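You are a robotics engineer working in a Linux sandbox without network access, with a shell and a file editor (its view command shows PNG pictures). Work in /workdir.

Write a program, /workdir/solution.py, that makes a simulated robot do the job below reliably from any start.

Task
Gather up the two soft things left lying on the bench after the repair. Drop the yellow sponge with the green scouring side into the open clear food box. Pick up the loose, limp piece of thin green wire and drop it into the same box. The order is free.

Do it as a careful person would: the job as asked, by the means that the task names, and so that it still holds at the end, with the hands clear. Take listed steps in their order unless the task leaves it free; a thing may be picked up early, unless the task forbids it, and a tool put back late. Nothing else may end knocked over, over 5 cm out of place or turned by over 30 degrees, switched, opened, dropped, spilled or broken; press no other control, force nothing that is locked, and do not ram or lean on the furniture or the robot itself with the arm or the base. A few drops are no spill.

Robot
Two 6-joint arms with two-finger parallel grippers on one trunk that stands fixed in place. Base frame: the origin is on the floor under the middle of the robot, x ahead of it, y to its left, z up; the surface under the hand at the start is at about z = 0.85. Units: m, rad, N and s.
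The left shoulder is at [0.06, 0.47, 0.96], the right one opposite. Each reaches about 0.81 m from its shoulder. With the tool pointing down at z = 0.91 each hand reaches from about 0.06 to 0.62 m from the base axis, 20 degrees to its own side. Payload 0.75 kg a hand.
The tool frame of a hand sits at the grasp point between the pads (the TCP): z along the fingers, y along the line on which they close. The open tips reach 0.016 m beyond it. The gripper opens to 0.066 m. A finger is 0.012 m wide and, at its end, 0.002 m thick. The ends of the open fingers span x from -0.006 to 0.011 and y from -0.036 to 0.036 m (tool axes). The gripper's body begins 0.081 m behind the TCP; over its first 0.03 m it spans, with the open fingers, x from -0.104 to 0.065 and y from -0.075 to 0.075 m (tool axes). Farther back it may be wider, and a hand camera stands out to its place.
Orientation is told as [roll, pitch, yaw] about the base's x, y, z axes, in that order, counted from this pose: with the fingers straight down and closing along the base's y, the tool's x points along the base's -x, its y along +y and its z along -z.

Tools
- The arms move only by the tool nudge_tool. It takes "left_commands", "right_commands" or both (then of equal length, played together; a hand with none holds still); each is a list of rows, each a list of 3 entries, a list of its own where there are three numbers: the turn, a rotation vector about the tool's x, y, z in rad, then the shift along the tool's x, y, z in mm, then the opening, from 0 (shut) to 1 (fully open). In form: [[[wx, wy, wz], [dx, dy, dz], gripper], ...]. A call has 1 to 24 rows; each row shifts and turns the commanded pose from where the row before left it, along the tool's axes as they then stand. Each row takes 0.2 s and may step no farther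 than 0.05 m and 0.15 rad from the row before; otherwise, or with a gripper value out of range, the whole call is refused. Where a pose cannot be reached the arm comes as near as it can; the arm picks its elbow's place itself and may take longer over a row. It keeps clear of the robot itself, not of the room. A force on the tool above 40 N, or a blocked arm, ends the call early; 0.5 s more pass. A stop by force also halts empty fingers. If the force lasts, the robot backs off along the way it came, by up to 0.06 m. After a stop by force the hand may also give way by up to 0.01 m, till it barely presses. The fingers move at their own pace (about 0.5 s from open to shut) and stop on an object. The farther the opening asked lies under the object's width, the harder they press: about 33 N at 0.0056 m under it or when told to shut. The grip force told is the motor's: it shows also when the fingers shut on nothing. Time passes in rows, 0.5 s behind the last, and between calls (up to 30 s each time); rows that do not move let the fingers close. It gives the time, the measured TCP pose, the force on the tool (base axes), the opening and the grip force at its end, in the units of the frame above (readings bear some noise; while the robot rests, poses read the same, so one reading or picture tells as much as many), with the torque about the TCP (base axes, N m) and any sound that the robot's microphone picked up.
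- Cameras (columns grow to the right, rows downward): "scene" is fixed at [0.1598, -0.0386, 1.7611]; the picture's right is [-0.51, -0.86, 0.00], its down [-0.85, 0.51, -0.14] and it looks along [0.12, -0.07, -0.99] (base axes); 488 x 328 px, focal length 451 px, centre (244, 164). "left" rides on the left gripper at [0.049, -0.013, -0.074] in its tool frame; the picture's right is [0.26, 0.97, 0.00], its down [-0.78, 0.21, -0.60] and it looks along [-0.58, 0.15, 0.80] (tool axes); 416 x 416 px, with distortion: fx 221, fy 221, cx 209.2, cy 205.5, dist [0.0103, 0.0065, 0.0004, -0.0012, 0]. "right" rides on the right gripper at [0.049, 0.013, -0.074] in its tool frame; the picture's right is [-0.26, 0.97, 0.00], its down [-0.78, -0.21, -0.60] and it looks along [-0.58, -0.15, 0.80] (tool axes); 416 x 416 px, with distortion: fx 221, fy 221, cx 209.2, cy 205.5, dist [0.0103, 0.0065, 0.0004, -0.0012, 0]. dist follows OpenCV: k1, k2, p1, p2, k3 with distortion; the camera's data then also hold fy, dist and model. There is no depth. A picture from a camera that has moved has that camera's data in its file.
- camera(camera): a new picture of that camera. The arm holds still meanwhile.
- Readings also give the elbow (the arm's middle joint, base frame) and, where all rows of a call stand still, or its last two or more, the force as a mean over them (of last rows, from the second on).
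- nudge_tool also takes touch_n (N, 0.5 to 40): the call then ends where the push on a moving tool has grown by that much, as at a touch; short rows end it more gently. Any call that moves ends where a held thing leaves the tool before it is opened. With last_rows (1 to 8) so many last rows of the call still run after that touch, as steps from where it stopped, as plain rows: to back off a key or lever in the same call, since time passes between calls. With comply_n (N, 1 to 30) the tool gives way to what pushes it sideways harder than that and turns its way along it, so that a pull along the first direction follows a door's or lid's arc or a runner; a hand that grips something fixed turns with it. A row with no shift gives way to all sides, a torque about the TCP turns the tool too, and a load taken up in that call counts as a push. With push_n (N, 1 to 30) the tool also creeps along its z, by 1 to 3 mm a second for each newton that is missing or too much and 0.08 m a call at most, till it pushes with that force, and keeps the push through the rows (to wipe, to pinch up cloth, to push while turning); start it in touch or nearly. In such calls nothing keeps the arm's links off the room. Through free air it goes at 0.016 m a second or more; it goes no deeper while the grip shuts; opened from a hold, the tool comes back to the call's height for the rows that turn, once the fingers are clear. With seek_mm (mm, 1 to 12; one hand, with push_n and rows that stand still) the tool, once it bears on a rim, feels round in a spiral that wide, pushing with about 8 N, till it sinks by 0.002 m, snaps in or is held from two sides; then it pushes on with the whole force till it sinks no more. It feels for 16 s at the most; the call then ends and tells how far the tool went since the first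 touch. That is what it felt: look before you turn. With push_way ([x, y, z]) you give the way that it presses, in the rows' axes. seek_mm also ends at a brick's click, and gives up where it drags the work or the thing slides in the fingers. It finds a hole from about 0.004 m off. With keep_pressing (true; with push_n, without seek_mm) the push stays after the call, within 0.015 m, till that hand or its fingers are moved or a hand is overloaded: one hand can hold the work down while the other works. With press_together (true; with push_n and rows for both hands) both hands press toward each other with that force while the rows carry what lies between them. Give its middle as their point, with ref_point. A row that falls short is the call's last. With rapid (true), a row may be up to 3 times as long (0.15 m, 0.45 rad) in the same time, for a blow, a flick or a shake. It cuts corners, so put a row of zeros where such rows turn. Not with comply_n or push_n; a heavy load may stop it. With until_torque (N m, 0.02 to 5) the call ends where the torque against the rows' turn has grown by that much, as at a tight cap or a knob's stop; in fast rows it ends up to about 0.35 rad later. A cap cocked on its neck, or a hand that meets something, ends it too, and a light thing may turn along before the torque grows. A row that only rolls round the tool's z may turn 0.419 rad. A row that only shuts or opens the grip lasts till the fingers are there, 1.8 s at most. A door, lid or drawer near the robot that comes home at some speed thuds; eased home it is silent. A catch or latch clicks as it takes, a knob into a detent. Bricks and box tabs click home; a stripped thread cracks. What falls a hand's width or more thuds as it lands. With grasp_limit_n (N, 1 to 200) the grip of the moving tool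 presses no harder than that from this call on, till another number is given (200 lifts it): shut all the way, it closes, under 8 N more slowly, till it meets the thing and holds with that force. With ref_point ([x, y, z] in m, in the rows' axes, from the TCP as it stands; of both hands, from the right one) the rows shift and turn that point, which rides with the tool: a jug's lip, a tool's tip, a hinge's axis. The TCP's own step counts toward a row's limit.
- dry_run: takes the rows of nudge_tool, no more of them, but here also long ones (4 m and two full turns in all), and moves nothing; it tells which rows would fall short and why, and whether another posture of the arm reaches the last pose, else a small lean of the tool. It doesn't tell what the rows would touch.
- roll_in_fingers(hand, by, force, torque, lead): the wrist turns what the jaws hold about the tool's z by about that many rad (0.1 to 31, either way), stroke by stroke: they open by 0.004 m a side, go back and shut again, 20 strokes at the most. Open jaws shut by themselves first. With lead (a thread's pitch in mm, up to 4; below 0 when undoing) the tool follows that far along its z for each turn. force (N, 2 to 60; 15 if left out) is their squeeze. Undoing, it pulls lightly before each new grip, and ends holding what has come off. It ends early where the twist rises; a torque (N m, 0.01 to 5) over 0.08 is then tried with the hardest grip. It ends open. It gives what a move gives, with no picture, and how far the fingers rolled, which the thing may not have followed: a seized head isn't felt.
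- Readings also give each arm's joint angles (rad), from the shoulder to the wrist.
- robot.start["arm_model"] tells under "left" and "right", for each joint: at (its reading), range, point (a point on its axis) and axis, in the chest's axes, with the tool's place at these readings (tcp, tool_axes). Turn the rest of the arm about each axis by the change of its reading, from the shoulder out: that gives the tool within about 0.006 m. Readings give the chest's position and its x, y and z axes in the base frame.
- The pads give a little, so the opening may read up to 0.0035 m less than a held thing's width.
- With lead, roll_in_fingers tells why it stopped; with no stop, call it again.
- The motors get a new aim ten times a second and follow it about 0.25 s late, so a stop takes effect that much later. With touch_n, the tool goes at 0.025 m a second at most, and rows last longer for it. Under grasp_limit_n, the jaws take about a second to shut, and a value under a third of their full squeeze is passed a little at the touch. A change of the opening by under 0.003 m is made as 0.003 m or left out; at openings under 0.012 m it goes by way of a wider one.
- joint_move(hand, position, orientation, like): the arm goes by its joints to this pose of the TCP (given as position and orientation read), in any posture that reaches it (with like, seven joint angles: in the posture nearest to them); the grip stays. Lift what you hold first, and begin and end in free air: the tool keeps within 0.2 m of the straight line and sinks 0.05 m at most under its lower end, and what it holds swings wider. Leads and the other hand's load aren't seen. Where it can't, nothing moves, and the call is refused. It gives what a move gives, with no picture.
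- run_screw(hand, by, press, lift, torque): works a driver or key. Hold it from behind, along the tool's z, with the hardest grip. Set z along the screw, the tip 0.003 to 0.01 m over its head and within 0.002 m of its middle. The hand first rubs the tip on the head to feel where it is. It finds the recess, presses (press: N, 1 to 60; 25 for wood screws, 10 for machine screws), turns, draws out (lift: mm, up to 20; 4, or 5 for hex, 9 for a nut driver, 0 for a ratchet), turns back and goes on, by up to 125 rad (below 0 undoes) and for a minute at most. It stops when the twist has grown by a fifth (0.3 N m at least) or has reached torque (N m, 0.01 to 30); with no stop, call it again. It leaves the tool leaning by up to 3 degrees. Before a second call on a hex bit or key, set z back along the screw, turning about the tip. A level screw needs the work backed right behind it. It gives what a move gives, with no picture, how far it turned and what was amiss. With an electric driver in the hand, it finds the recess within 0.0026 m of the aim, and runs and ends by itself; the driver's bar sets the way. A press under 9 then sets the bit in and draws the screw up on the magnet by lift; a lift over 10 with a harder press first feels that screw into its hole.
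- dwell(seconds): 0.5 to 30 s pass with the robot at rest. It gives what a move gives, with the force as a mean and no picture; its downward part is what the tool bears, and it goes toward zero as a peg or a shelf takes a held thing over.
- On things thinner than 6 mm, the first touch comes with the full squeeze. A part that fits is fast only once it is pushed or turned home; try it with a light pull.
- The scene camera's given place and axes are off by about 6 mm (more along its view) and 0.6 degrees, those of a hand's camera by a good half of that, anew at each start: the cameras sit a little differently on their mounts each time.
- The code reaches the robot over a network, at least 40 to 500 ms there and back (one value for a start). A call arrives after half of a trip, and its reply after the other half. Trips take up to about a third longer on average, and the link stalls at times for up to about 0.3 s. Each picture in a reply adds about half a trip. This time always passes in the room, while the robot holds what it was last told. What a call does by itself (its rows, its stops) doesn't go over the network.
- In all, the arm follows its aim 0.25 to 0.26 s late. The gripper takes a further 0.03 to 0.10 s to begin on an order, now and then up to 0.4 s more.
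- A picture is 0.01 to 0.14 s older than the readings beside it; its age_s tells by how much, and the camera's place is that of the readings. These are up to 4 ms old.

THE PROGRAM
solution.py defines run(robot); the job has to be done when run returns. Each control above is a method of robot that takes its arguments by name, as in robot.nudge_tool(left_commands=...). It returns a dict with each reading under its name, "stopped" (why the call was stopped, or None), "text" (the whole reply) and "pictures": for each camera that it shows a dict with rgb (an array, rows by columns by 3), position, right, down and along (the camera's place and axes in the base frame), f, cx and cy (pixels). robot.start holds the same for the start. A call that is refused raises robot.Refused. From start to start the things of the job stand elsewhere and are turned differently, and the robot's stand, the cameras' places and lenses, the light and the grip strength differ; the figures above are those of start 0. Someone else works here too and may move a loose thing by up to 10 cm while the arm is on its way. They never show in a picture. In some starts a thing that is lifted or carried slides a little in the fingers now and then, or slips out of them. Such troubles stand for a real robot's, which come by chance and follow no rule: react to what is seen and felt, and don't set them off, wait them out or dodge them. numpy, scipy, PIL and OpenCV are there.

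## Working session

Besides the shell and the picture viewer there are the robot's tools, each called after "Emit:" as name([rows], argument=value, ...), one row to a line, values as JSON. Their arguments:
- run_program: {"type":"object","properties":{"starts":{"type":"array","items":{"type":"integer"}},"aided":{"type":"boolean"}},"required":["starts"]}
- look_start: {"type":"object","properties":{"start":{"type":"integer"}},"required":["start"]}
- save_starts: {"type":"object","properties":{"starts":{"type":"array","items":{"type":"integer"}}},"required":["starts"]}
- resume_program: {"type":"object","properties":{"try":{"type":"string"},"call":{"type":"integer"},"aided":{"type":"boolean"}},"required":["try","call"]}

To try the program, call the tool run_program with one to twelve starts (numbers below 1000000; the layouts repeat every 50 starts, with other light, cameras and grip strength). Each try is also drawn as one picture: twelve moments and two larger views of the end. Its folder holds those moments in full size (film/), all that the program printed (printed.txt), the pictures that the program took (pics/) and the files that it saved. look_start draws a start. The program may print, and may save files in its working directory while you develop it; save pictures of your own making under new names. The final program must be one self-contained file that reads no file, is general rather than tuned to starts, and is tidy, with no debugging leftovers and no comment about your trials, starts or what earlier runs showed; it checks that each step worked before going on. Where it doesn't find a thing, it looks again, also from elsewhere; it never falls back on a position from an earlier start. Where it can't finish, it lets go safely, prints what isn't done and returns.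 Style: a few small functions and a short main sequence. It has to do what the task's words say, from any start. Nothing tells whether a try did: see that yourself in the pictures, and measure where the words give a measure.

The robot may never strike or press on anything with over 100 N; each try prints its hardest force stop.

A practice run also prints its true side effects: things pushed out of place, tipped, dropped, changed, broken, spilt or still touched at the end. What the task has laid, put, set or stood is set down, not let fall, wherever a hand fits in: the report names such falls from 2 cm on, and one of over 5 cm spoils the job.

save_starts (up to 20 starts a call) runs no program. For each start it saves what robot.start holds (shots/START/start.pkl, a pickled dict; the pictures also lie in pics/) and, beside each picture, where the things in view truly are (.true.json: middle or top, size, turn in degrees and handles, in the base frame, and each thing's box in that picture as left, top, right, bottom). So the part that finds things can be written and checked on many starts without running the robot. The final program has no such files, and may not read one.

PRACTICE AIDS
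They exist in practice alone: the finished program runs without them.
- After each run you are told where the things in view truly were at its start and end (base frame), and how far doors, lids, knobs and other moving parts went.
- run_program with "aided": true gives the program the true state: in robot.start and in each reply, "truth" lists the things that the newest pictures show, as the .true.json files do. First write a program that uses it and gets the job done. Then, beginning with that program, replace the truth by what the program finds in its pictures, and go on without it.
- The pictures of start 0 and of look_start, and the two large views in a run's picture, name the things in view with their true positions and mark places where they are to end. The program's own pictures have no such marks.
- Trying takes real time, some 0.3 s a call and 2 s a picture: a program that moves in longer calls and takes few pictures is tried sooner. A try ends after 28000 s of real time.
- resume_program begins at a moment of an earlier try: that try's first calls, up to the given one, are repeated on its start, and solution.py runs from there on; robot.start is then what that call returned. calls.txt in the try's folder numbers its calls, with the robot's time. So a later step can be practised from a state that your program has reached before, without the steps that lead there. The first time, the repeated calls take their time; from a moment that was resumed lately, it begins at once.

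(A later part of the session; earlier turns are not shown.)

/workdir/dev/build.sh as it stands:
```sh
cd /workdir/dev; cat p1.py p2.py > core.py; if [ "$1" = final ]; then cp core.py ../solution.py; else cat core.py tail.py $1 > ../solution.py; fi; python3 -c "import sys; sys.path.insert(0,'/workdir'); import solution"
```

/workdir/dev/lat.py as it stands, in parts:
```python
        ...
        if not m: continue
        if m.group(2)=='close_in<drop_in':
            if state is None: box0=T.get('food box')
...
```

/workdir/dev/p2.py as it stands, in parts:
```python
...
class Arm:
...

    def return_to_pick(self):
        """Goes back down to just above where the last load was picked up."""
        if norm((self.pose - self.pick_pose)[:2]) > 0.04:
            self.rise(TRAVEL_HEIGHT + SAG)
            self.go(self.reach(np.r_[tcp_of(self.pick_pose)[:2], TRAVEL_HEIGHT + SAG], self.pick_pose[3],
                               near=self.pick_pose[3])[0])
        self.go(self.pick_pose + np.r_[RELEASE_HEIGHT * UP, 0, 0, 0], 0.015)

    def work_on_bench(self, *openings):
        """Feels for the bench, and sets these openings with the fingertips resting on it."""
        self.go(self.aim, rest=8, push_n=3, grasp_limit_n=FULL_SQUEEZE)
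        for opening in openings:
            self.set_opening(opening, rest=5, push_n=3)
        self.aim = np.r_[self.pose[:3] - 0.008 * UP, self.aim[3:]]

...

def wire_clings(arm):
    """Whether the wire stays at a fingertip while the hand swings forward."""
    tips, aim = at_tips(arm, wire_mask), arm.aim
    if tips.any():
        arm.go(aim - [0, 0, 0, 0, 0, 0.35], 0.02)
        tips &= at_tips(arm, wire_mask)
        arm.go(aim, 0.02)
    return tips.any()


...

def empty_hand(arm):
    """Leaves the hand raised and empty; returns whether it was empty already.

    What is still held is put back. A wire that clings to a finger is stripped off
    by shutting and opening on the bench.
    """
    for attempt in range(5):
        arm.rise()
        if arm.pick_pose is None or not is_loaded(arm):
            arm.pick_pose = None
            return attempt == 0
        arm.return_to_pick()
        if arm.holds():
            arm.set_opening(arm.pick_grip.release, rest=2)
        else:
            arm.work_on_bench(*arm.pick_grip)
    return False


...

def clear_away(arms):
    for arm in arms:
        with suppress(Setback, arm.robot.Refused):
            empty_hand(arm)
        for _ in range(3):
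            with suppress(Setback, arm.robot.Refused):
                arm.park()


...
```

View /workdir/view/a.png

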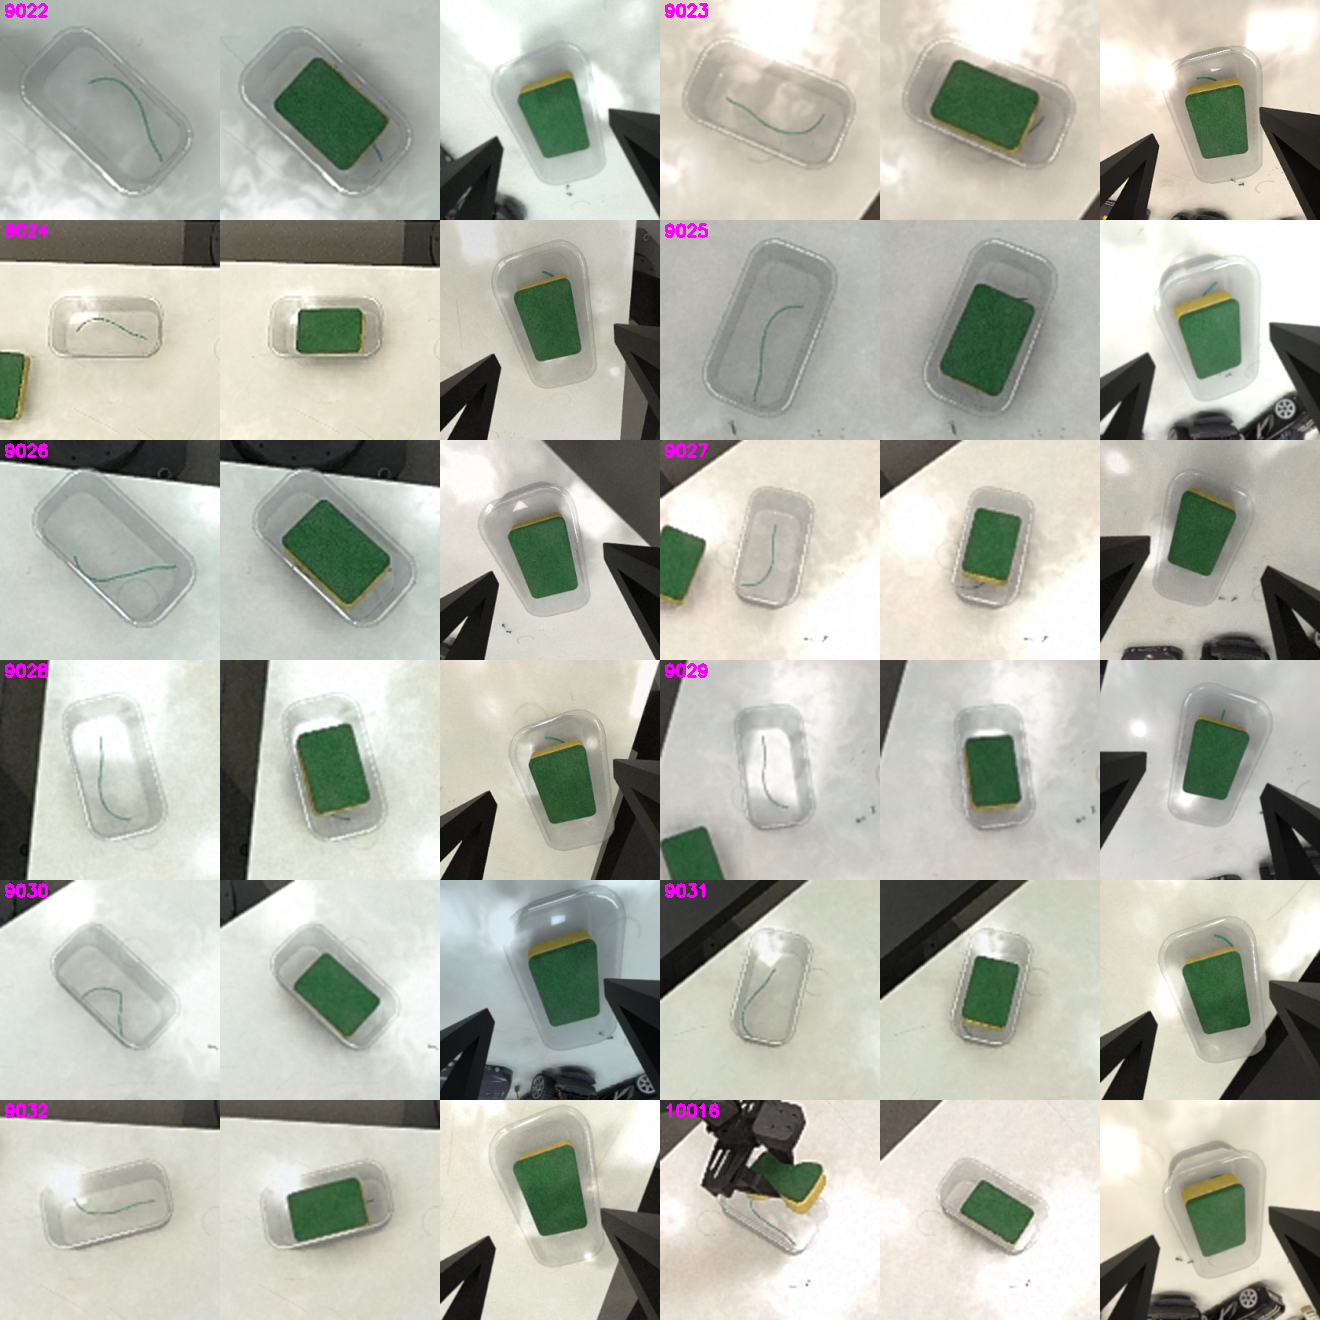

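Emit:
run_program(starts=[9022,9016,9017,9019,9027,9011], aided=true)

```text
start 9022: the program ran to its end; ended at 96 s after 77 calls; force stops 0; side effects: none; picture: runs/105_start9022/film.png
truly, at the start (base frame, m): sponge middle [0.378, -0.212, 0.866]; food box middle [0.51, -0.019, 0.88], turned -116.0 degrees; green wire middle [0.563, -0.168, 0.851]
truly, at the end (base frame, m): sponge middle [0.512, -0.013, 0.872]; food box middle [0.508, -0.019, 0.88], turned -116.0 degrees; throttle slider middle [0.637, -0.542, 0.892], slid to -0.0 (shut 0.0, open 0.04)
truly, parts that move: front left wheel turns from 0 (shut) to 360 (open) degrees: -0 at the start, -0 to -0 on the way, -0 at the end; suspension arm turns from 0 (shut) to 7 (open) degrees: -0 at the start, -0 to -0 on the way, -0 at the end; servo lead turns from 0 (shut) to 50 (open) degrees: -0 at the start, -0 to -0 on the way, -0 at the end; steering knuckle turns from 0 (shut) to 16 (open) degrees: 0 at the start, 0 to 0 on the way, 0 at the end; front right wheel turns from 0 (shut) to 360 (open) degrees: 0 at the start, 0 to 0 on the way, 0 at the end; pickup wheel turns from 0 (shut) to 360 (open) degrees: -0 at the start, -0 to -0 on the way, -0 at the end; motor fan turns from 0 (shut) to 360 (open) degrees: -0 at the start, -0 to -0 on the way, -0 at the end; rear left wheel turns from 0 (shut) to 360 (open) degrees: -0 at the start, -0 to -0 on the way, -0 at the end
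carry [69, 69, 45] -30 | drop [-5. -3. 40.]

start 9016: the program ran to its end; ended at 129 s after 91 calls; force stops 0; side effects: none; picture: runs/105_start9016/film.png
truly, at the start (base frame, m): sponge middle [0.562, -0.335, 0.866]; food box middle [0.518, 0.024, 0.88], turned -172.0 degrees; green wire middle [0.563, -0.218, 0.851]
truly, at the end (base frame, m): sponge middle [0.528, 0.025, 0.872]; food box middle [0.518, 0.024, 0.88], turned -172.0 degrees; green wire middle [0.505, 0.034, 0.855]
truly, parts that move: front left wheel turns from 0 (shut) to 360 (open) degrees: -0 at the start, -0 to -0 on the way, -0 at the end; suspension arm turns from 0 (shut) to 7 (open) degrees: -0 at the start, -0 to -0 on the way, -0 at the end; pickup wheel turns from 0 (shut) to 360 (open) degrees: -0 at the start, -0 to -0 on the way, -0 at the end; steering knuckle turns from 0 (shut) to 16 (open) degrees: 0 at the start, 0 to 0 on the way, 0 at the end; front right wheel turns from 0 (shut) to 360 (open) degrees: 0 at the start, 0 to 0 on the way, 0 at the end; servo lead turns from 0 (shut) to 50 (open) degrees: -0 at the start, -0 to -0 on the way, -0 at the end; suspension arm turns from 0 (shut) to 7 (open) degrees: -0 at the start, -0 to -0 on the way, -0 at the end; throttle slider slides from 0 (shut) to 40 (open) mm: -0 at the start, -0 to -0 on the way, -0 at the end
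carry [56, 72, 50] -42 | drop [-4. -8. 49.] | snagged_end 1.0

start 9017: the program ran to its end; ended at 179 s after 137 calls; force stops 0; side effects: none; picture: runs/105_start9017/film.png
truly, at the start (base frame, m): sponge middle [0.332, -0.184, 0.866]; food box middle [0.391, 0.098, 0.88], turned -14.0 degrees; green wire middle [0.513, -0.118, 0.851]
truly, at the end (base frame, m): sponge middle [0.4, 0.096, 0.872]; food box middle [0.391, 0.098, 0.88], turned -14.0 degrees; green wire middle [0.375, 0.112, 0.861]; throttle slider middle [0.587, -0.492, 0.892], slid to -0.0 (shut 0.0, open 0.04); transmitter power switch middle [0.595, -0.538, 0.892], slid to 0.0 (shut 0.0, open 0.012); steering wheel middle [0.607, -0.6, 0.894], turned to 45.0 degrees (shut 0.0, open 90.0)
truly, parts that move: transmitter power switch slides from 0 (shut) to 12 (open) mm: 0 at the start, 0 to 0 on the way, 0 at the end; steering wheel turns from 0 (shut) to 90 (open) degrees: 45 at the start, 45 to 45 on the way, 45 at the end; front left wheel turns from 0 (shut) to 360 (open) degrees: -0 at the start, -0 to -0 on the way, -0 at the end; servo lead turns from 0 (shut) to 50 (open) degrees: -0 at the start, -0 to -0 on the way, -0 at the end; servo lead turns from 0 (shut) to 50 (open) degrees: 0 at the start, 0 to 0 on the way, 0 at the end; suspension arm turns from 0 (shut) to 7 (open) degrees: -0 at the start, -0 to -0 on the way, -0 at the end; motor fan turns from 0 (shut) to 360 (open) degrees: -0 at the start, -0 to -0 on the way, -0 at the end; rear left wheel turns from 0 (shut) to 360 (open) degrees: -0 at the start, -0 to -0 on the way, -0 at the end
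carry [71, 69, 46] -5 | carry [59, 68, 46] -14 | drop [ 0. -1. 46.]

start 9019: the program ran to its end; ended at 294 s after 211 calls; force stops 0; side effects: none; picture: runs/105_start9019/film.png
truly, at the start (base frame, m): sponge middle [0.43, -0.369, 0.866]; food box middle [0.432, 0.081, 0.88], turned -24.0 degrees; green wire middle [0.513, -0.168, 0.851]
truly, at the end (base frame, m): sponge middle [0.429, 0.08, 0.872]; food box middle [0.432, 0.081, 0.88], turned -24.0 degrees; throttle slider middle [0.587, -0.542, 0.892], slid to -0.0 (shut 0.0, open 0.04); transmitter power switch middle [0.595, -0.588, 0.892], slid to 0.0 (shut 0.0, open 0.012); steering wheel middle [0.607, -0.65, 0.894], turned to 45.0 degrees (shut 0.0, open 90.0)
truly, parts that move: front left wheel turns from 0 (shut) to 360 (open) degrees: -0 at the start, -0 to -0 on the way, -0 at the end; servo lead turns from 0 (shut) to 50 (open) degrees: -0 at the start, -0 to -0 on the way, -0 at the end; servo lead turns from 0 (shut) to 50 (open) degrees: 0 at the start, 0 to 0 on the way, 0 at the end; suspension arm turns from 0 (shut) to 7 (open) degrees: -0 at the start, -0 to -0 on the way, -0 at the end; steering knuckle turns from 0 (shut) to 16 (open) degrees: 0 at the start, 0 to 0 on the way, 0 at the end; front right wheel turns from 0 (shut) to 360 (open) degrees: 0 at the start, 0 to 0 on the way, 0 at the end; motor fan turns from 0 (shut) to 360 (open) degrees: -0 at the start, -0 to -0 on the way, -0 at the end; rear left wheel turns from 0 (shut) to 360 (open) degrees: -0 at the start, -0 to -0 on the way, -0 at the end
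carry [72, 73, 50] -2 | carry [60, 67, 40] -8 | drop [ 1.  0. 43.]

start 9027: the program ran to its end; ended at 216 s after 161 calls; force stops 0; side effects: none; picture: runs/105_start9027/film.png
truly, at the start (base frame, m): sponge middle [0.334, -0.2, 0.866]; food box middle [0.465, -0.017, 0.88], turned -49.0 degrees; green wire middle [0.513, -0.168, 0.851]
truly, at the end (base frame, m): sponge middle [0.459, 0.086, 0.872]; food box middle [0.464, 0.079, 0.88], turned -48.0 degrees; throttle slider middle [0.587, -0.542, 0.892], slid to -0.0 (shut 0.0, open 0.04); transmitter power switch middle [0.595, -0.588, 0.892], slid to 0.0 (shut 0.0, open 0.012); steering wheel middle [0.607, -0.65, 0.894], turned to 45.0 degrees (shut 0.0, open 90.0)
truly, parts that move: throttle slider slides from 0 (shut) to 40 (open) mm: -0 at the start, -0 to -0 on the way, -0 at the end; transmitter power switch slides from 0 (shut) to 12 (open) mm: 0 at the start, 0 to 0 on the way, 0 at the end; steering wheel turns from 0 (shut) to 90 (open) degrees: 45 at the start, 45 to 45 on the way, 45 at the end; front left wheel turns from 0 (shut) to 360 (open) degrees: -0 at the start, -0 to -0 on the way, -0 at the end; suspension arm turns from 0 (shut) to 7 (open) degrees: -0 at the start, -0 to -0 on the way, -0 at the end; servo lead turns from 0 (shut) to 50 (open) degrees: 0 at the start, 0 to 0 on the way, 0 at the end; servo lead turns from 0 (shut) to 50 (open) degrees: -0 at the start, -0 to -0 on the way, -0 at the end; suspension arm turns from 0 (shut) to 7 (open) degrees: -0 at the start, -0 to -0 on the way, -0 at the end
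snagged_end 0 | carry [74, 72, 44] -8 | carry [48, 55, 42] -8 | drop [-1. -2. 44.]

start 9011: the program ran to its end; ended at 97 s after 83 calls; force stops 0; side effects: none; picture: runs/105_start9011/film.png
truly, at the start (base frame, m): sponge middle [0.498, -0.34, 0.866]; food box middle [0.381, -0.115, 0.88], turned -89.0 degrees; green wire middle [0.513, -0.218, 0.851]; used cable tie middle [0.581, 0.563, 0.852], turned -70.0 degrees; used cable tie middle [0.612, 0.552, 0.852], turned -20.0 degrees; used cable tie middle [0.641, 0.542, 0.852], turned 30.0 degrees; spare shock absorber middle [0.605, 0.637, 0.856], turned -78.0 degrees; car stand middle [0.69, 0.43, 0.876], turned 0.0 degrees; spare shock absorber middle [0.663, 0.591, 0.856], turned -23.0 degrees; spare wheel middle [0.565, 0.735, 0.863], turned -50.0 degrees; spare wheel middle [0.645, 0.7, 0.863], turned 30.0 degrees; front left wheel middle [0.687, -0.152, 0.88], turned to -0.0 degrees (shut 0.0, open 360.0); servo lead middle [0.72, -0.213, 0.861], turned to -0.0 degrees (shut 0.0, open 50.0); servo lead middle [0.735, -0.205, 0.888], turned to 0.0 degrees (shut 0.0, open 50.0); rally car shell middle [0.752, -0.343, 0.89], turned -27.0 degrees; suspension arm middle [0.714, -0.129, 0.874], turned to -0.0 degrees (shut 0.0, open 7.0)
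truly, at the end (base frame, m): sponge middle [0.38, -0.115, 0.872]; food box middle [0.379, -0.116, 0.88], turned -90.0 degrees; throttle slider middle [0.587, -0.592, 0.892], slid to -0.0 (shut 0.0, open 0.04); transmitter power switch middle [0.595, -0.638, 0.892], slid to 0.0 (shut 0.0, open 0.012); used cable tie middle [0.581, 0.563, 0.852], turned -70.0 degrees; spare wheel middle [0.565, 0.735, 0.863], turned -50.0 degrees; spare shock absorber middle [0.605, 0.637, 0.856], turned -78.0 degrees; steering wheel middle [0.607, -0.7, 0.894], turned to 45.0 degrees (shut 0.0, open 90.0); used cable tie middle [0.612, 0.552, 0.852], turned -20.0 degrees
truly, parts that move: front left wheel turns from 0 (shut) to 360 (open) degrees: -0 at the start, -0 to -0 on the way, -0 at the end; servo lead turns from 0 (shut) to 50 (open) degrees: -0 at the start, -0 to -0 on the way, -0 at the end; servo lead turns from 0 (shut) to 50 (open) degrees: 0 at the start, 0 to 0 on the way, 0 at the end; suspension arm turns from 0 (shut) to 7 (open) degrees: -0 at the start, -0 to -0 on the way, -0 at the end; steering wheel turns from 0 (shut) to 90 (open) degrees: 45 at the start, 45 to 45 on the way, 45 at the end; suspension arm turns from 0 (shut) to 7 (open) degrees: -0 at the start, -0 to -0 on the way, -0 at the end; suspension arm turns from 0 (shut) to 7 (open) degrees: -0 at the start, -0 to -0 on the way, -0 at the end; front right wheel turns from 0 (shut) to 360 (open) degrees: 0 at the start, 0 to 0 on the way, 0 at the end
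carry [73, 80, 56] 2 | drop [-1. -4. 41.]
```

```bash
cd /workdir; for s in 9019 9027; do echo == $s; grep -E "^[0-9]+ t" runs/105_start$s/notes.txt | awk '{k=$3" "$4; if(k!=p){printf "%s%s ", (n>1?"x"n" ":""), $3":"$4; n=0}; p=k; n++}' | sed 's/set_opening</so</g; s/work_on_bench/wob/g; s/empty_hand/eh/g; s/close_in</ci</g; s/return_to_pick/rtp/g; s/wire_clings/wc/g;s/clear_away/ca/g' | cut -c1-2300; echo; done; grep -v "TRUE green" runs/105_start9016/notes.txt | sed -n '/^3[5-9] /,/^7[5-9] /p' | cut -c1-130 | grep -E "find_|TRUE|carry|drop_in|pick_sponge" | tail -32
```

```text
== 9019
r:park<ca x2 l:park<ca x2 r:look_at<examine_wire r:pick_wire<fetch r:ci<pick_wire x4 r:wob<pick_wire r:so<wob r:so<pick_wire r:rise<pick_wire r:rise<carry r:carry<carry x2 r:ci<set_down x4 r:so<set_down r:rise<eh r:wc<is_loaded x2 r:park<ca x2 l:look_at<inspect l:look_at<examine_wire l:pick_wire<fetch l:ci<pick_wire x3 l:wob<pick_wire l:so<wob l:so<pick_wire l:rise<pick_wire l:rise<carry l:carry<carry x2 l:ci<drop_in x8 l:so<drop_in l:rise<eh l:wc<is_loaded x2 l:rise<rtp l:rtp<eh x2 l:wob<eh l:so<wob x2 l:rise<eh l:wc<is_loaded x2 l:rtp<eh l:wob<eh l:so<wob x2 l:rise<eh l:wc<is_loaded x2 l:rtp<eh l:wob<eh l:so<wob x2 l:rise<eh l:wc<is_loaded x2 l:rtp<eh l:wob<eh l:so<wob x2 l:rise<eh l:park<ca x2 l:look_at<inspect l:look_at<examine_wire l:pick_wire<fetch l:ci<pick_wire x3 l:wob<pick_wire l:so<wob l:so<pick_wire l:rise<pick_wire l:rise<carry l:carry<carry x2 l:ci<drop_in x7 l:so<drop_in l:rise<eh l:look_at<inspect l:park<ca x2 r:look_at<examine_sponge r:straddle<pick_sponge x3 r:ci<straddle x7 r:ci<pick_sponge x2 r:so<pick_sponge r:rise<pick_sponge r:rise<carry r:carry<carry x2 r:ci<set_down x3 r:so<set_down r:rise<eh r:so<is_loaded r:park<ca x2 l:look_at<inspect l:look_at<examine_sponge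 l:straddle<pick_sponge x3 l:ci<straddle x5 l:ci<pick_sponge x2 l:so<pick_sponge l:rise<pick_sponge l:rise<carry l:carry<carry x2 l:ci<drop_in x7 l:so<drop_in l:drop_in<drop_in l:so<is_loaded l:rise<eh l:so<is_loaded l:look_at<inspect l:park<ca 

== 9027
r:park<ca x2 l:park<ca x2 r:look_at<inspect r:look_at<examine_wire r:pick_wire<fetch r:ci<pick_wire x4 r:wob<pick_wire r:so<wob r:so<pick_wire r:rise<pick_wire r:rise<carry r:carry<carry x2 r:rise<carry r:carry<carry x2 r:rise<carry r:carry<carry x2 r:ci<set_down x3 r:so<set_down r:rise<eh r:park<ca x2 l:look_at<inspect l:park<fetch x2 r:look_at<search x5 r:park<search x2 l:look_at<inspect l:look_at<examine_wire l:pick_wire<fetch l:ci<pick_wire x3 l:wob<pick_wire l:so<wob l:so<pick_wire l:rise<pick_wire l:rise<carry l:carry<carry x2 l:ci<drop_in x6 l:so<drop_in l:rise<eh l:look_at<inspect l:park<ca x2 r:look_at<examine_sponge r:straddle<pick_sponge x3 r:ci<straddle x6 r:ci<pick_sponge x2 r:so<pick_sponge r:rise<pick_sponge r:rise<carry r:carry<carry x2 r:ci<set_down x3 r:so<set_down r:rise<eh r:so<is_loaded r:park<ca x2 l:look_at<inspect l:look_at<examine_sponge l:straddle<pick_sponge x3 l:ci<straddle x5 l:ci<pick_sponge x2 l:so<pick_sponge l:rise<pick_sponge l:rise<carry l:carry<carry x2 l:ci<drop_in x4 l:so<drop_in l:drop_in<drop_in l:so<is_loaded l:rise<eh l:so<is_loaded l:look_at<inspect l:park<ca x2 l:look_at<inspect l:park<locate_box 

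54 t72.0 r close_in<pick_sponge [ 562.  -333.7  889. ] [  7 -23  85] Fz 6.7 gap 0.0661 0.1  
      TRUE sponge (0.558, -0.331, 0.866) 0.882
55 t72.8 r close_in<pick_sponge [ 561.3 -333.1  882.3] [  7 -23  85] Fz 5.3 gap 0.0661 0.1  
      TRUE sponge (0.557, -0.331, 0.866) 0.882
56 t74.4 r set_opening<pick_sponge [ 561.  -332.6  881.9] [  7 -23  85] Fz 2.7 gap 0.0406 6.1 stopped in row 1 (right hand): the h
      TRUE sponge (0.556, -0.331, 0.866) 0.883
57 t76.2 r rise<pick_sponge [ 562.1 -332.5  979.3] [  9 -23  84] Fz -9.1 gap 0.0403 6.5  
      TRUE sponge (0.558, -0.331, 0.961) 0.979
58 t79.0 r rise<carry [ 561.4 -332.5 1014.4] [-1  0 88] Fz -8.2 gap 0.0403 6.3  
      TRUE sponge (0.561, -0.337, 1.002) 1.037
59 t84.5 r carry<carry [ 520.1    8.7 1026.7] [  7 -43  16] Fz -6.3 gap 0.0403 6.3  
      TRUE sponge (0.525, 0.015, 1.016) 1.051
60 t85.3 r carry<carry [ 515.9   21.3 1027.9] [ 10 -44  12] Fz -5.1 gap 0.0403 5.8  
      TRUE sponge (0.521, 0.028, 1.018) 1.053
61 t86.3 r carry<carry [ 516.4   24.2 1004. ] [ 10 -42  12] Fz 7.6 gap 0.0403 6.1  
      TRUE sponge (0.521, 0.031, 0.994) 1.027
PRINT carry [56, 72, 50] -42
63 t87.6 r close_in<drop_in [517.1  22.7 976.2] [ 10 -42  12] Fz 6.5 gap 0.0403 6.0  
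      TRUE sponge (0.522, 0.03, 0.966) 0.999
64 t88.3 r close_in<drop_in [517.5  22.7 972.2] [ 10 -42  12] Fz 6.6 gap 0.0403 6.3  
      TRUE sponge (0.522, 0.03, 0.962) 0.996
65 t89.1 r close_in<drop_in [517.5  22.1 969.6] [ 10 -42  12] Fz 5.7 gap 0.0403 6.6  
      TRUE sponge (0.522, 0.03, 0.959) 0.993
66 t90.2 r close_in<drop_in [518.2  23.2 946.3] [ 10 -42  12] Fz 5.7 gap 0.0403 6.3  
      TRUE sponge (0.523, 0.031, 0.936) 0.97
67 t91.0 r close_in<drop_in [517.2  23.5 939. ] [ 10 -42  12] Fz 4.2 gap 0.0403 6.9  
      TRUE sponge (0.521, 0.032, 0.929) 0.962
68 t92.8 r set_opening<drop_in [516.8  23.8 938.7] [ 10 -42  12] Fz -2.1 gap 0.0661 0.0  
      TRUE sponge (0.523, 0.03, 0.906) 0.956
69 t93.8 r drop_in<drop_in [515.3  22.3 943.3] [  9 -41  13] Fz -5.2 gap 0.0661 0.1  
      TRUE sponge (0.537, 0.026, 0.895) 0.934
     find_box top[519  24 911] yaw9.8 tilt[-3.1 -2.3] h60 s0.68
```

```bash
cd /workdir/dev; sh build.sh final; cp ../solution.py solution_106.py; awk 'length>120' ../solution.py | wc -l
```

```text
0
```

Emit:
run_program(starts=[9033,9034,9035,9036,9037,9038,9039,9040,9041,9042,9043,10022])

```text
start 9033: the program ran to its end; ended at 118 s after 81 calls; force stops 0; side effects: none; picture: runs/106_start9033/film.png
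truly, at the start (base frame, m): sponge middle [0.435, -0.463, 0.866]; food box middle [0.358, -0.047, 0.88], turned 62.0 degrees; green wire middle [0.513, -0.268, 0.851]; front left wheel middle [0.687, -0.202, 0.88], turned to -0.0 degrees (shut 0.0, open 360.0)
truly, at the end (base frame, m): sponge middle [0.361, -0.043, 0.872]; food box middle [0.358, -0.047, 0.88], turned 62.0 degrees; throttle slider middle [0.587, -0.642, 0.892], slid to -0.0 (shut 0.0, open 0.04); transmitter power switch middle [0.595, -0.688, 0.892], slid to 0.0 (shut 0.0, open 0.012); spare shock absorber middle [0.605, 0.587, 0.856], turned -78.0 degrees
truly, parts that move: front left wheel turns from 0 (shut) to 360 (open) degrees: -0 at the start, -0 to -0 on the way, -0 at the end; suspension arm turns from 0 (shut) to 7 (open) degrees: -0 at the start, -0 to -0 on the way, -0 at the end; servo lead turns from 0 (shut) to 50 (open) degrees: -0 at the start, -0 to -0 on the way, -0 at the end; servo lead turns from 0 (shut) to 50 (open) degrees: 0 at the start, 0 to 0 on the way, 0 at the end; steering knuckle turns from 0 (shut) to 16 (open) degrees: 0 at the start, 0 to 0 on the way, 0 at the end; pickup wheel turns from 0 (shut) to 360 (open) degrees: -0 at the start, -0 to -0 on the way, -0 at the end; front right wheel turns from 0 (shut) to 360 (open) degrees: 0 at the start, 0 to 0 on the way, 0 at the end; battery strap turns from 180 (shut) to 0 (open) degrees: -0 at the start, -0 to -0 on the way, -0 at the end

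start 9034: the program ran to its end; ended at 96 s after 77 calls; force stops 0; side effects: none; picture: runs/106_start9034/film.png
truly, at the start (base frame, m): sponge middle [0.381, -0.312, 0.866]; food box middle [0.517, -0.023, 0.88], turned -122.0 degrees; green wire middle [0.563, -0.168, 0.851]
truly, at the end (base frame, m): sponge middle [0.523, -0.017, 0.872]; food box middle [0.517, -0.023, 0.88], turned -122.0 degrees; throttle slider middle [0.637, -0.542, 0.892], slid to -0.0 (shut 0.0, open 0.04)
truly, parts that move: front left wheel turns from 0 (shut) to 360 (open) degrees: -0 at the start, -0 to -0 on the way, -0 at the end; suspension arm turns from 0 (shut) to 7 (open) degrees: -0 at the start, -0 to -0 on the way, -0 at the end; servo lead turns from 0 (shut) to 50 (open) degrees: -0 at the start, -0 to -0 on the way, 0 at the end; suspension arm turns from 0 (shut) to 7 (open) degrees: -0 at the start, -0 to -0 on the way, -0 at the end; steering knuckle turns from 0 (shut) to 16 (open) degrees: 0 at the start, 0 to 0 on the way, 0 at the end; front right wheel turns from 0 (shut) to 360 (open) degrees: 0 at the start, 0 to 0 on the way, 0 at the end; pickup wheel turns from 0 (shut) to 360 (open) degrees: -0 at the start, -0 to -0 on the way, -0 at the end; motor fan turns from 0 (shut) to 360 (open) degrees: -0 at the start, -0 to -0 on the way, -0 at the end

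start 9035: the program ran to its end; ended at 123 s after 94 calls; force stops 0; side effects: none; picture: runs/106_start9035/film.png
truly, at the start (base frame, m): sponge middle [0.342, -0.288, 0.866]; food box middle [0.409, -0.027, 0.88], turned -7.0 degrees; green wire middle [0.463, -0.218, 0.851]; front left wheel middle [0.637, -0.152, 0.88], turned to -0.0 degrees (shut 0.0, open 360.0)
truly, at the end (base frame, m): sponge middle [0.414, -0.027, 0.872]; food box middle [0.409, -0.027, 0.88], turned -7.0 degrees; throttle slider middle [0.537, -0.592, 0.892], slid to -0.0 (shut 0.0, open 0.04); transmitter power switch middle [0.545, -0.638, 0.892], slid to 0.0 (shut 0.0, open 0.012); steering wheel middle [0.557, -0.7, 0.894], turned to 45.0 degrees (shut 0.0, open 90.0); radio transmitter middle [0.596, -0.65, 0.893], turned -90.0 degrees; spare shock absorber middle [0.613, 0.591, 0.856], turned -23.0 degrees
truly, parts that move: front left wheel turns from 0 (shut) to 360 (open) degrees: -0 at the start, -0 to -0 on the way, -0 at the end; throttle slider slides from 0 (shut) to 40 (open) mm: -0 at the start, -0 to -0 on the way, -0 at the end; suspension arm turns from 0 (shut) to 7 (open) degrees: -0 at the start, -0 to -0 on the way, -0 at the end; steering knuckle turns from 0 (shut) to 16 (open) degrees: 0 at the start, 0 to 0 on the way, 0 at the end; pickup wheel turns from 0 (shut) to 360 (open) degrees: -0 at the start, -0 to -0 on the way, -0 at the end; front right wheel turns from 0 (shut) to 360 (open) degrees: 0 at the start, 0 to 0 on the way, 0 at the end; servo lead turns from 0 (shut) to 50 (open) degrees: 0 at the start, 0 to 0 on the way, 0 at the end; servo lead turns from 0 (shut) to 50 (open) degrees: -0 at the start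, -0 to -0 on the way, -0 at the end

start 9036: the program ran to its end; ended at 118 s after 76 calls; force stops 0; side effects: none; picture: runs/106_start9036/film.png
truly, at the start (base frame, m): sponge middle [0.49, -0.348, 0.866]; food box middle [0.406, -0.003, 0.88], turned 74.0 degrees; green wire middle [0.563, -0.168, 0.851]
truly, at the end (base frame, m): sponge middle [0.408, 0.002, 0.872]; food box middle [0.406, -0.003, 0.88], turned 74.0 degrees; throttle slider middle [0.637, -0.542, 0.892], slid to -0.0 (shut 0.0, open 0.04)
truly, parts that move: front left wheel turns from 0 (shut) to 360 (open) degrees: -0 at the start, -0 to -0 on the way, -0 at the end; suspension arm turns from 0 (shut) to 7 (open) degrees: -0 at the start, -0 to -0 on the way, -0 at the end; servo lead turns from 0 (shut) to 50 (open) degrees: -0 at the start, -0 to -0 on the way, 0 at the end; steering knuckle turns from 0 (shut) to 16 (open) degrees: 0 at the start, 0 to 0 on the way, 0 at the end; front right wheel turns from 0 (shut) to 360 (open) degrees: 0 at the start, 0 to 0 on the way, 0 at the end; battery strap turns from 180 (shut) to 0 (open) degrees: -0 at the start, -0 to -0 on the way, -0 at the end; battery lead turns from 0 (shut) to 30 (open) degrees: -0 at the start, -0 to -0 on the way, -0 at the end; pickup wheel turns from 0 (shut) to 360 (open) degrees: -0 at the start, -0 to -0 on the way, -0 at the end

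start 9037: the program ran to its end; ended at 136 s after 79 calls; force stops 0; side effects: none; picture: runs/106_start9037/film.png
truly, at the start (base frame, m): sponge middle [0.448, -0.379, 0.866]; food box middle [0.439, -0.118, 0.88], turned 111.0 degrees; green wire middle [0.563, -0.218, 0.851]
truly, at the end (base frame, m): sponge middle [0.439, -0.124, 0.872]; food box middle [0.439, -0.118, 0.88], turned 111.0 degrees; throttle slider middle [0.637, -0.592, 0.892], slid to -0.0 (shut 0.0, open 0.04)
truly, parts that move: front left wheel turns from 0 (shut) to 360 (open) degrees: -0 at the start, -0 to -0 on the way, -0 at the end; suspension arm turns from 0 (shut) to 7 (open) degrees: -0 at the start, -0 to -0 on the way, -0 at the end; servo lead turns from 0 (shut) to 50 (open) degrees: -0 at the start, -0 to -0 on the way, -0 at the end; servo lead turns from 0 (shut) to 50 (open) degrees: 0 at the start, 0 to 0 on the way, 0 at the end; suspension arm turns from 0 (shut) to 7 (open) degrees: -0 at the start, -0 to -0 on the way, -0 at the end; steering knuckle turns from 0 (shut) to 16 (open) degrees: 0 at the start, 0 to 0 on the way, 0 at the end; front right wheel turns from 0 (shut) to 360 (open) degrees: 0 at the start, 0 to 0 on the way, 0 at the end; motor fan turns from 0 (shut) to 360 (open) degrees: -0 at the start, -0 to -0 on the way, -0 at the end

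start 9038: the program ran to its end; ended at 187 s after 138 calls; force stops 0; side effects: none; picture: runs/106_start9038/film.png
truly, at the start (base frame, m): sponge middle [0.47, -0.256, 0.866]; food box middle [0.362, 0.129, 0.88], turned 22.0 degrees; green wire middle [0.513, -0.118, 0.851]; car stand middle [0.69, 0.53, 0.876], turned 0.0 degrees
truly, at the end (base frame, m): sponge middle [0.367, 0.131, 0.872]; food box middle [0.362, 0.129, 0.88], turned 22.0 degrees; throttle slider middle [0.587, -0.492, 0.892], slid to -0.0 (shut 0.0, open 0.04); transmitter power switch middle [0.595, -0.538, 0.892], slid to 0.0 (shut 0.0, open 0.012); steering wheel middle [0.607, -0.6, 0.894], turned to 45.0 degrees (shut 0.0, open 90.0)
truly, parts that move: throttle slider slides from 0 (shut) to 40 (open) mm: -0 at the start, -0 to -0 on the way, -0 at the end; front left wheel turns from 0 (shut) to 360 (open) degrees: -0 at the start, -0 to -0 on the way, -0 at the end; servo lead turns from 0 (shut) to 50 (open) degrees: -0 at the start, -0 to -0 on the way, -0 at the end; servo lead turns from 0 (shut) to 50 (open) degrees: 0 at the start, 0 to 0 on the way, 0 at the end; suspension arm turns from 0 (shut) to 7 (open) degrees: -0 at the start, -0 to -0 on the way, -0 at the end; motor fan turns from 0 (shut) to 360 (open) degrees: -0 at the start, -0 to -0 on the way, -0 at the end; rear left wheel turns from 0 (shut) to 360 (open) degrees: -0 at the start, -0 to -0 on the way, -0 at the end; front right wheel turns from 0 (shut) to 360 (open) degrees: 0 at the start, 0 to 0 on the way, 0 at the end

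start 9039: the program ran to its end; ended at 110 s after 86 calls; force stops 0; side effects: none; picture: runs/106_start9039/film.png
truly, at the start (base frame, m): sponge middle [0.356, -0.424, 0.866]; food box middle [0.448, -0.068, 0.88], turned 91.0 degrees; green wire middle [0.513, -0.218, 0.851]; front left wheel middle [0.687, -0.152, 0.88], turned to -0.0 degrees (shut 0.0, open 360.0); servo lead middle [0.721, -0.213, 0.861], turned to -0.0 degrees (shut 0.0, open 50.0); suspension arm middle [0.714, -0.128, 0.874], turned to -0.0 degrees (shut 0.0, open 7.0); servo lead middle [0.735, -0.205, 0.888], turned to 0.0 degrees (shut 0.0, open 50.0)
truly, at the end (base frame, m): sponge middle [0.448, -0.06, 0.872]; food box middle [0.448, -0.068, 0.88], turned 91.0 degrees; throttle slider middle [0.587, -0.592, 0.892], slid to -0.0 (shut 0.0, open 0.04); transmitter power switch middle [0.595, -0.638, 0.892], slid to 0.0 (shut 0.0, open 0.012); spare wheel middle [0.565, 0.735, 0.863], turned -50.0 degrees; steering wheel middle [0.607, -0.7, 0.894], turned to 45.0 degrees (shut 0.0, open 90.0); spare shock absorber middle [0.604, 0.638, 0.856], turned -78.0 degrees
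truly, parts that move: front left wheel turns from 0 (shut) to 360 (open) degrees: -0 at the start, -0 to -0 on the way, -0 at the end; servo lead turns from 0 (shut) to 50 (open) degrees: -0 at the start, -0 to -0 on the way, -0 at the end; suspension arm turns from 0 (shut) to 7 (open) degrees: -0 at the start, -0 to -0 on the way, -0 at the end; servo lead turns from 0 (shut) to 50 (open) degrees: 0 at the start, 0 to 0 on the way, 0 at the end; throttle slider slides from 0 (shut) to 40 (open) mm: -0 at the start, -0 to -0 on the way, -0 at the end; transmitter power switch slides from 0 (shut) to 12 (open) mm: 0 at the start, 0 to 0 on the way, 0 at the end; steering wheel turns from 0 (shut) to 90 (open) degrees: 45 at the start, 45 to 45 on the way, 45 at the end; suspension arm turns from 0 (shut) to 7 (open) degrees: -0 at the start, -0 to -0 on the way, -0 at the end

start 9040: the program ran to its end; ended at 109 s after 89 calls; force stops 0; side effects: none; picture: runs/106_start9040/film.png
truly, at the start (base frame, m): sponge middle [0.462, -0.364, 0.866]; food box middle [0.384, -0.051, 0.88], turned 163.0 degrees; green wire middle [0.513, -0.168, 0.851]
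truly, at the end (base frame, m): sponge middle [0.386, -0.051, 0.872]; food box middle [0.384, -0.051, 0.88], turned 163.0 degrees; throttle slider middle [0.587, -0.542, 0.892], slid to -0.0 (shut 0.0, open 0.04); transmitter power switch middle [0.595, -0.588, 0.892], slid to 0.0 (shut 0.0, open 0.012); steering wheel middle [0.607, -0.65, 0.894], turned to 45.0 degrees (shut 0.0, open 90.0)
truly, parts that move: throttle slider slides from 0 (shut) to 40 (open) mm: -0 at the start, -0 to -0 on the way, -0 at the end; transmitter power switch slides from 0 (shut) to 12 (open) mm: 0 at the start, 0 to 0 on the way, 0 at the end; steering wheel turns from 0 (shut) to 90 (open) degrees: 45 at the start, 45 to 45 on the way, 45 at the end; front left wheel turns from 0 (shut) to 360 (open) degrees: -0 at the start, -0 to -0 on the way, -0 at the end; suspension arm turns from 0 (shut) to 7 (open) degrees: -0 at the start, -0 to -0 on the way, -0 at the end; servo lead turns from 0 (shut) to 50 (open) degrees: -0 at the start, -0 to -0 on the way, -0 at the end; servo lead turns from 0 (shut) to 50 (open) degrees: 0 at the start, 0 to 0 on the way, 0 at the end; servo lead turns from 0 (shut) to 50 (open) degrees: -0 at the start, -0 to -0 on the way, -0 at the end

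start 9041: the program ran to its end; ended at 130 s after 92 calls; force stops 0; side effects: none; picture: runs/106_start9041/film.png
truly, at the start (base frame, m): sponge middle [0.334, -0.374, 0.866]; food box middle [0.384, -0.067, 0.88], turned 23.0 degrees; green wire middle [0.513, -0.218, 0.851]
truly, at the end (base frame, m): sponge middle [0.379, -0.071, 0.872]; food box middle [0.384, -0.067, 0.88], turned 23.0 degrees; throttle slider middle [0.587, -0.592, 0.892], slid to -0.0 (shut 0.0, open 0.04); transmitter power switch middle [0.595, -0.638, 0.892], slid to 0.0 (shut 0.0, open 0.012); spare wheel middle [0.565, 0.735, 0.863], turned -50.0 degrees; steering wheel middle [0.607, -0.7, 0.894], turned to 45.0 degrees (shut 0.0, open 90.0); spare shock absorber middle [0.605, 0.637, 0.856], turned -78.0 degrees
truly, parts that move: transmitter power switch slides from 0 (shut) to 12 (open) mm: 0 at the start, 0 to 0 on the way, 0 at the end; steering wheel turns from 0 (shut) to 90 (open) degrees: 45 at the start, 45 to 45 on the way, 45 at the end; front left wheel turns from 0 (shut) to 360 (open) degrees: -0 at the start, -0 to -0 on the way, -0 at the end; suspension arm turns from 0 (shut) to 7 (open) degrees: -0 at the start, -0 to -0 on the way, -0 at the end; servo lead turns from 0 (shut) to 50 (open) degrees: -0 at the start, -0 to -0 on the way, -0 at the end; servo lead turns from 0 (shut) to 50 (open) degrees: 0 at the start, 0 to 0 on the way, 0 at the end; suspension arm turns from 0 (shut) to 7 (open) degrees: -0 at the start, -0 to -0 on the way, -0 at the end; steering knuckle turns from 0 (shut) to 16 (open) degrees: 0 at the start, 0 to 0 on the way, 0 at the end

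start 9042: the program ran to its end; ended at 309 s after 238 calls; force stops 0; side effects: none; picture: runs/106_start9042/film.png
truly, at the start (base frame, m): sponge middle [0.284, -0.285, 0.866]; food box middle [0.302, 0.12, 0.88], turned 149.0 degrees; car stand middle [0.64, 0.53, 0.876], turned 0.0 degrees; throttle slider middle [0.537, -0.492, 0.892], slid to -0.0 (shut 0.0, open 0.04); transmitter power switch middle [0.545, -0.538, 0.892], slid to 0.0 (shut 0.0, open 0.012); steering wheel middle [0.557, -0.6, 0.894], turned to 45.0 degrees (shut 0.0, open 90.0); radio transmitter middle [0.596, -0.55, 0.893], turned -90.0 degrees; pickup wheel middle [0.693, 0.206, 0.878], turned to -0.0 degrees (shut 0.0, open 360.0); spare shock absorber middle [0.613, 0.691, 0.856], turned -23.0 degrees
truly, at the end (base frame, m): sponge middle [0.301, 0.12, 0.872]; food box middle [0.302, 0.12, 0.88], turned 149.0 degrees; throttle slider middle [0.537, -0.492, 0.892], slid to -0.0 (shut 0.0, open 0.04); transmitter power switch middle [0.545, -0.538, 0.892], slid to 0.0 (shut 0.0, open 0.012); steering wheel middle [0.557, -0.6, 0.894], turned to 45.0 degrees (shut 0.0, open 90.0); radio transmitter middle [0.596, -0.55, 0.893], turned -90.0 degrees; marker cone middle [0.555, -0.705, 0.871], turned -90.0 degrees; marker cone middle [0.515, -0.775, 0.871], turned -67.0 degrees
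truly, parts that move: throttle slider slides from 0 (shut) to 40 (open) mm: -0 at the start, -0 to -0 on the way, -0 at the end; transmitter power switch slides from 0 (shut) to 12 (open) mm: 0 at the start, 0 to 0 on the way, 0 at the end; steering wheel turns from 0 (shut) to 90 (open) degrees: 45 at the start, 45 to 45 on the way, 45 at the end; pickup wheel turns from 0 (shut) to 360 (open) degrees: -0 at the start, -0 to -0 on the way, -0 at the end; front left wheel turns from 0 (shut) to 360 (open) degrees: -0 at the start, -0 to -0 on the way, -0 at the end; suspension arm turns from 0 (shut) to 7 (open) degrees: -0 at the start, -0 to -0 on the way, -0 at the end; suspension arm turns from 0 (shut) to 7 (open) degrees: -0 at the start, -0 to -0 on the way, -0 at the end; motor fan turns from 0 (shut) to 360 (open) degrees: -0 at the start, -0 to -0 on the way, -0 at the end

start 9043: the program ran to its end; ended at 127 s after 82 calls; force stops 0; side effects: none; picture: runs/106_start9043/film.png
truly, at the start (base frame, m): sponge middle [0.428, -0.433, 0.866]; food box middle [0.365, -0.053, 0.88], turned 85.0 degrees; green wire middle [0.513, -0.218, 0.851]
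truly, at the end (base frame, m): sponge middle [0.367, -0.053, 0.871]; food box middle [0.365, -0.053, 0.88], turned 85.0 degrees; throttle slider middle [0.587, -0.592, 0.892], slid to -0.0 (shut 0.0, open 0.04); transmitter power switch middle [0.595, -0.638, 0.892], slid to 0.0 (shut 0.0, open 0.012); steering wheel middle [0.607, -0.7, 0.894], turned to 45.0 degrees (shut 0.0, open 90.0); spare shock absorber middle [0.605, 0.637, 0.856], turned -78.0 degrees
truly, parts that move: throttle slider slides from 0 (shut) to 40 (open) mm: -0 at the start, -0 to -0 on the way, -0 at the end; transmitter power switch slides from 0 (shut) to 12 (open) mm: 0 at the start, 0 to 0 on the way, 0 at the end; steering wheel turns from 0 (shut) to 90 (open) degrees: 45 at the start, 45 to 45 on the way, 45 at the end; front left wheel turns from 0 (shut) to 360 (open) degrees: -0 at the start, -0 to -0 on the way, -0 at the end; suspension arm turns from 0 (shut) to 7 (open) degrees: -0 at the start, -0 to -0 on the way, -0 at the end; servo lead turns from 0 (shut) to 50 (open) degrees: -0 at the start, -0 to -0 on the way, -0 at the end; servo lead turns from 0 (shut) to 50 (open) degrees: 0 at the start, 0 to 0 on the way, 0 at the end; steering knuckle turns from 0 (shut) to 16 (open) degrees: 0 at the start, 0 to 0 on the way, 0 at the end

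start 10022: the program ran to its end; ended at 119 s after 76 calls; force stops 0; side effects: none; picture: runs/106_start10022/film.png
truly, at the start (base frame, m): sponge middle [0.378, -0.212, 0.866]; food box middle [0.51, -0.019, 0.88], turned -116.0 degrees; green wire middle [0.563, -0.168, 0.851]
truly, at the end (base frame, m): sponge middle [0.51, -0.016, 0.872]; food box middle [0.509, -0.019, 0.88], turned -116.0 degrees; green wire middle [0.501, -0.008, 0.855]; throttle slider middle [0.637, -0.542, 0.892], slid to -0.0 (shut 0.0, open 0.04)
truly, parts that move: front left wheel turns from 0 (shut) to 360 (open) degrees: -0 at the start, -0 to -0 on the way, -0 at the end; suspension arm turns from 0 (shut) to 7 (open) degrees: -0 at the start, -0 to -0 on the way, -0 at the end; servo lead turns from 0 (shut) to 50 (open) degrees: -0 at the start, -0 to -0 on the way, -0 at the end; steering knuckle turns from 0 (shut) to 16 (open) degrees: 0 at the start, 0 to 0 on the way, 0 at the end; front right wheel turns from 0 (shut) to 360 (open) degrees: 0 at the start, 0 to 0 on the way, 0 at the end; pickup wheel turns from 0 (shut) to 360 (open) degrees: -0 at the start, -0 to -0 on the way, -0 at the end; motor fan turns from 0 (shut) to 360 (open) degrees: -0 at the start, -0 to -0 on the way, -0 at the end; servo lead turns from 0 (shut) to 50 (open) degrees: -0 at the start, -0 to -0 on the way, -0 at the end
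```

```bash
cd /workdir/dev; python3 chk.py 106
```

```text
106_start9033 5 scene pics 
106_start9034 5 scene pics 
106_start9035 9 scene pics 
106_start9036 5 scene pics 
106_start9037 5 scene pics 
106_start9038 7 scene pics 
106_start9039 7 scene pics 
106_start9040 7 scene pics 
106_start9041 7 scene pics 
106_start9042 13 scene pics 
106_start9043 5 scene pics 
106_start10022 5 scene pics 
```

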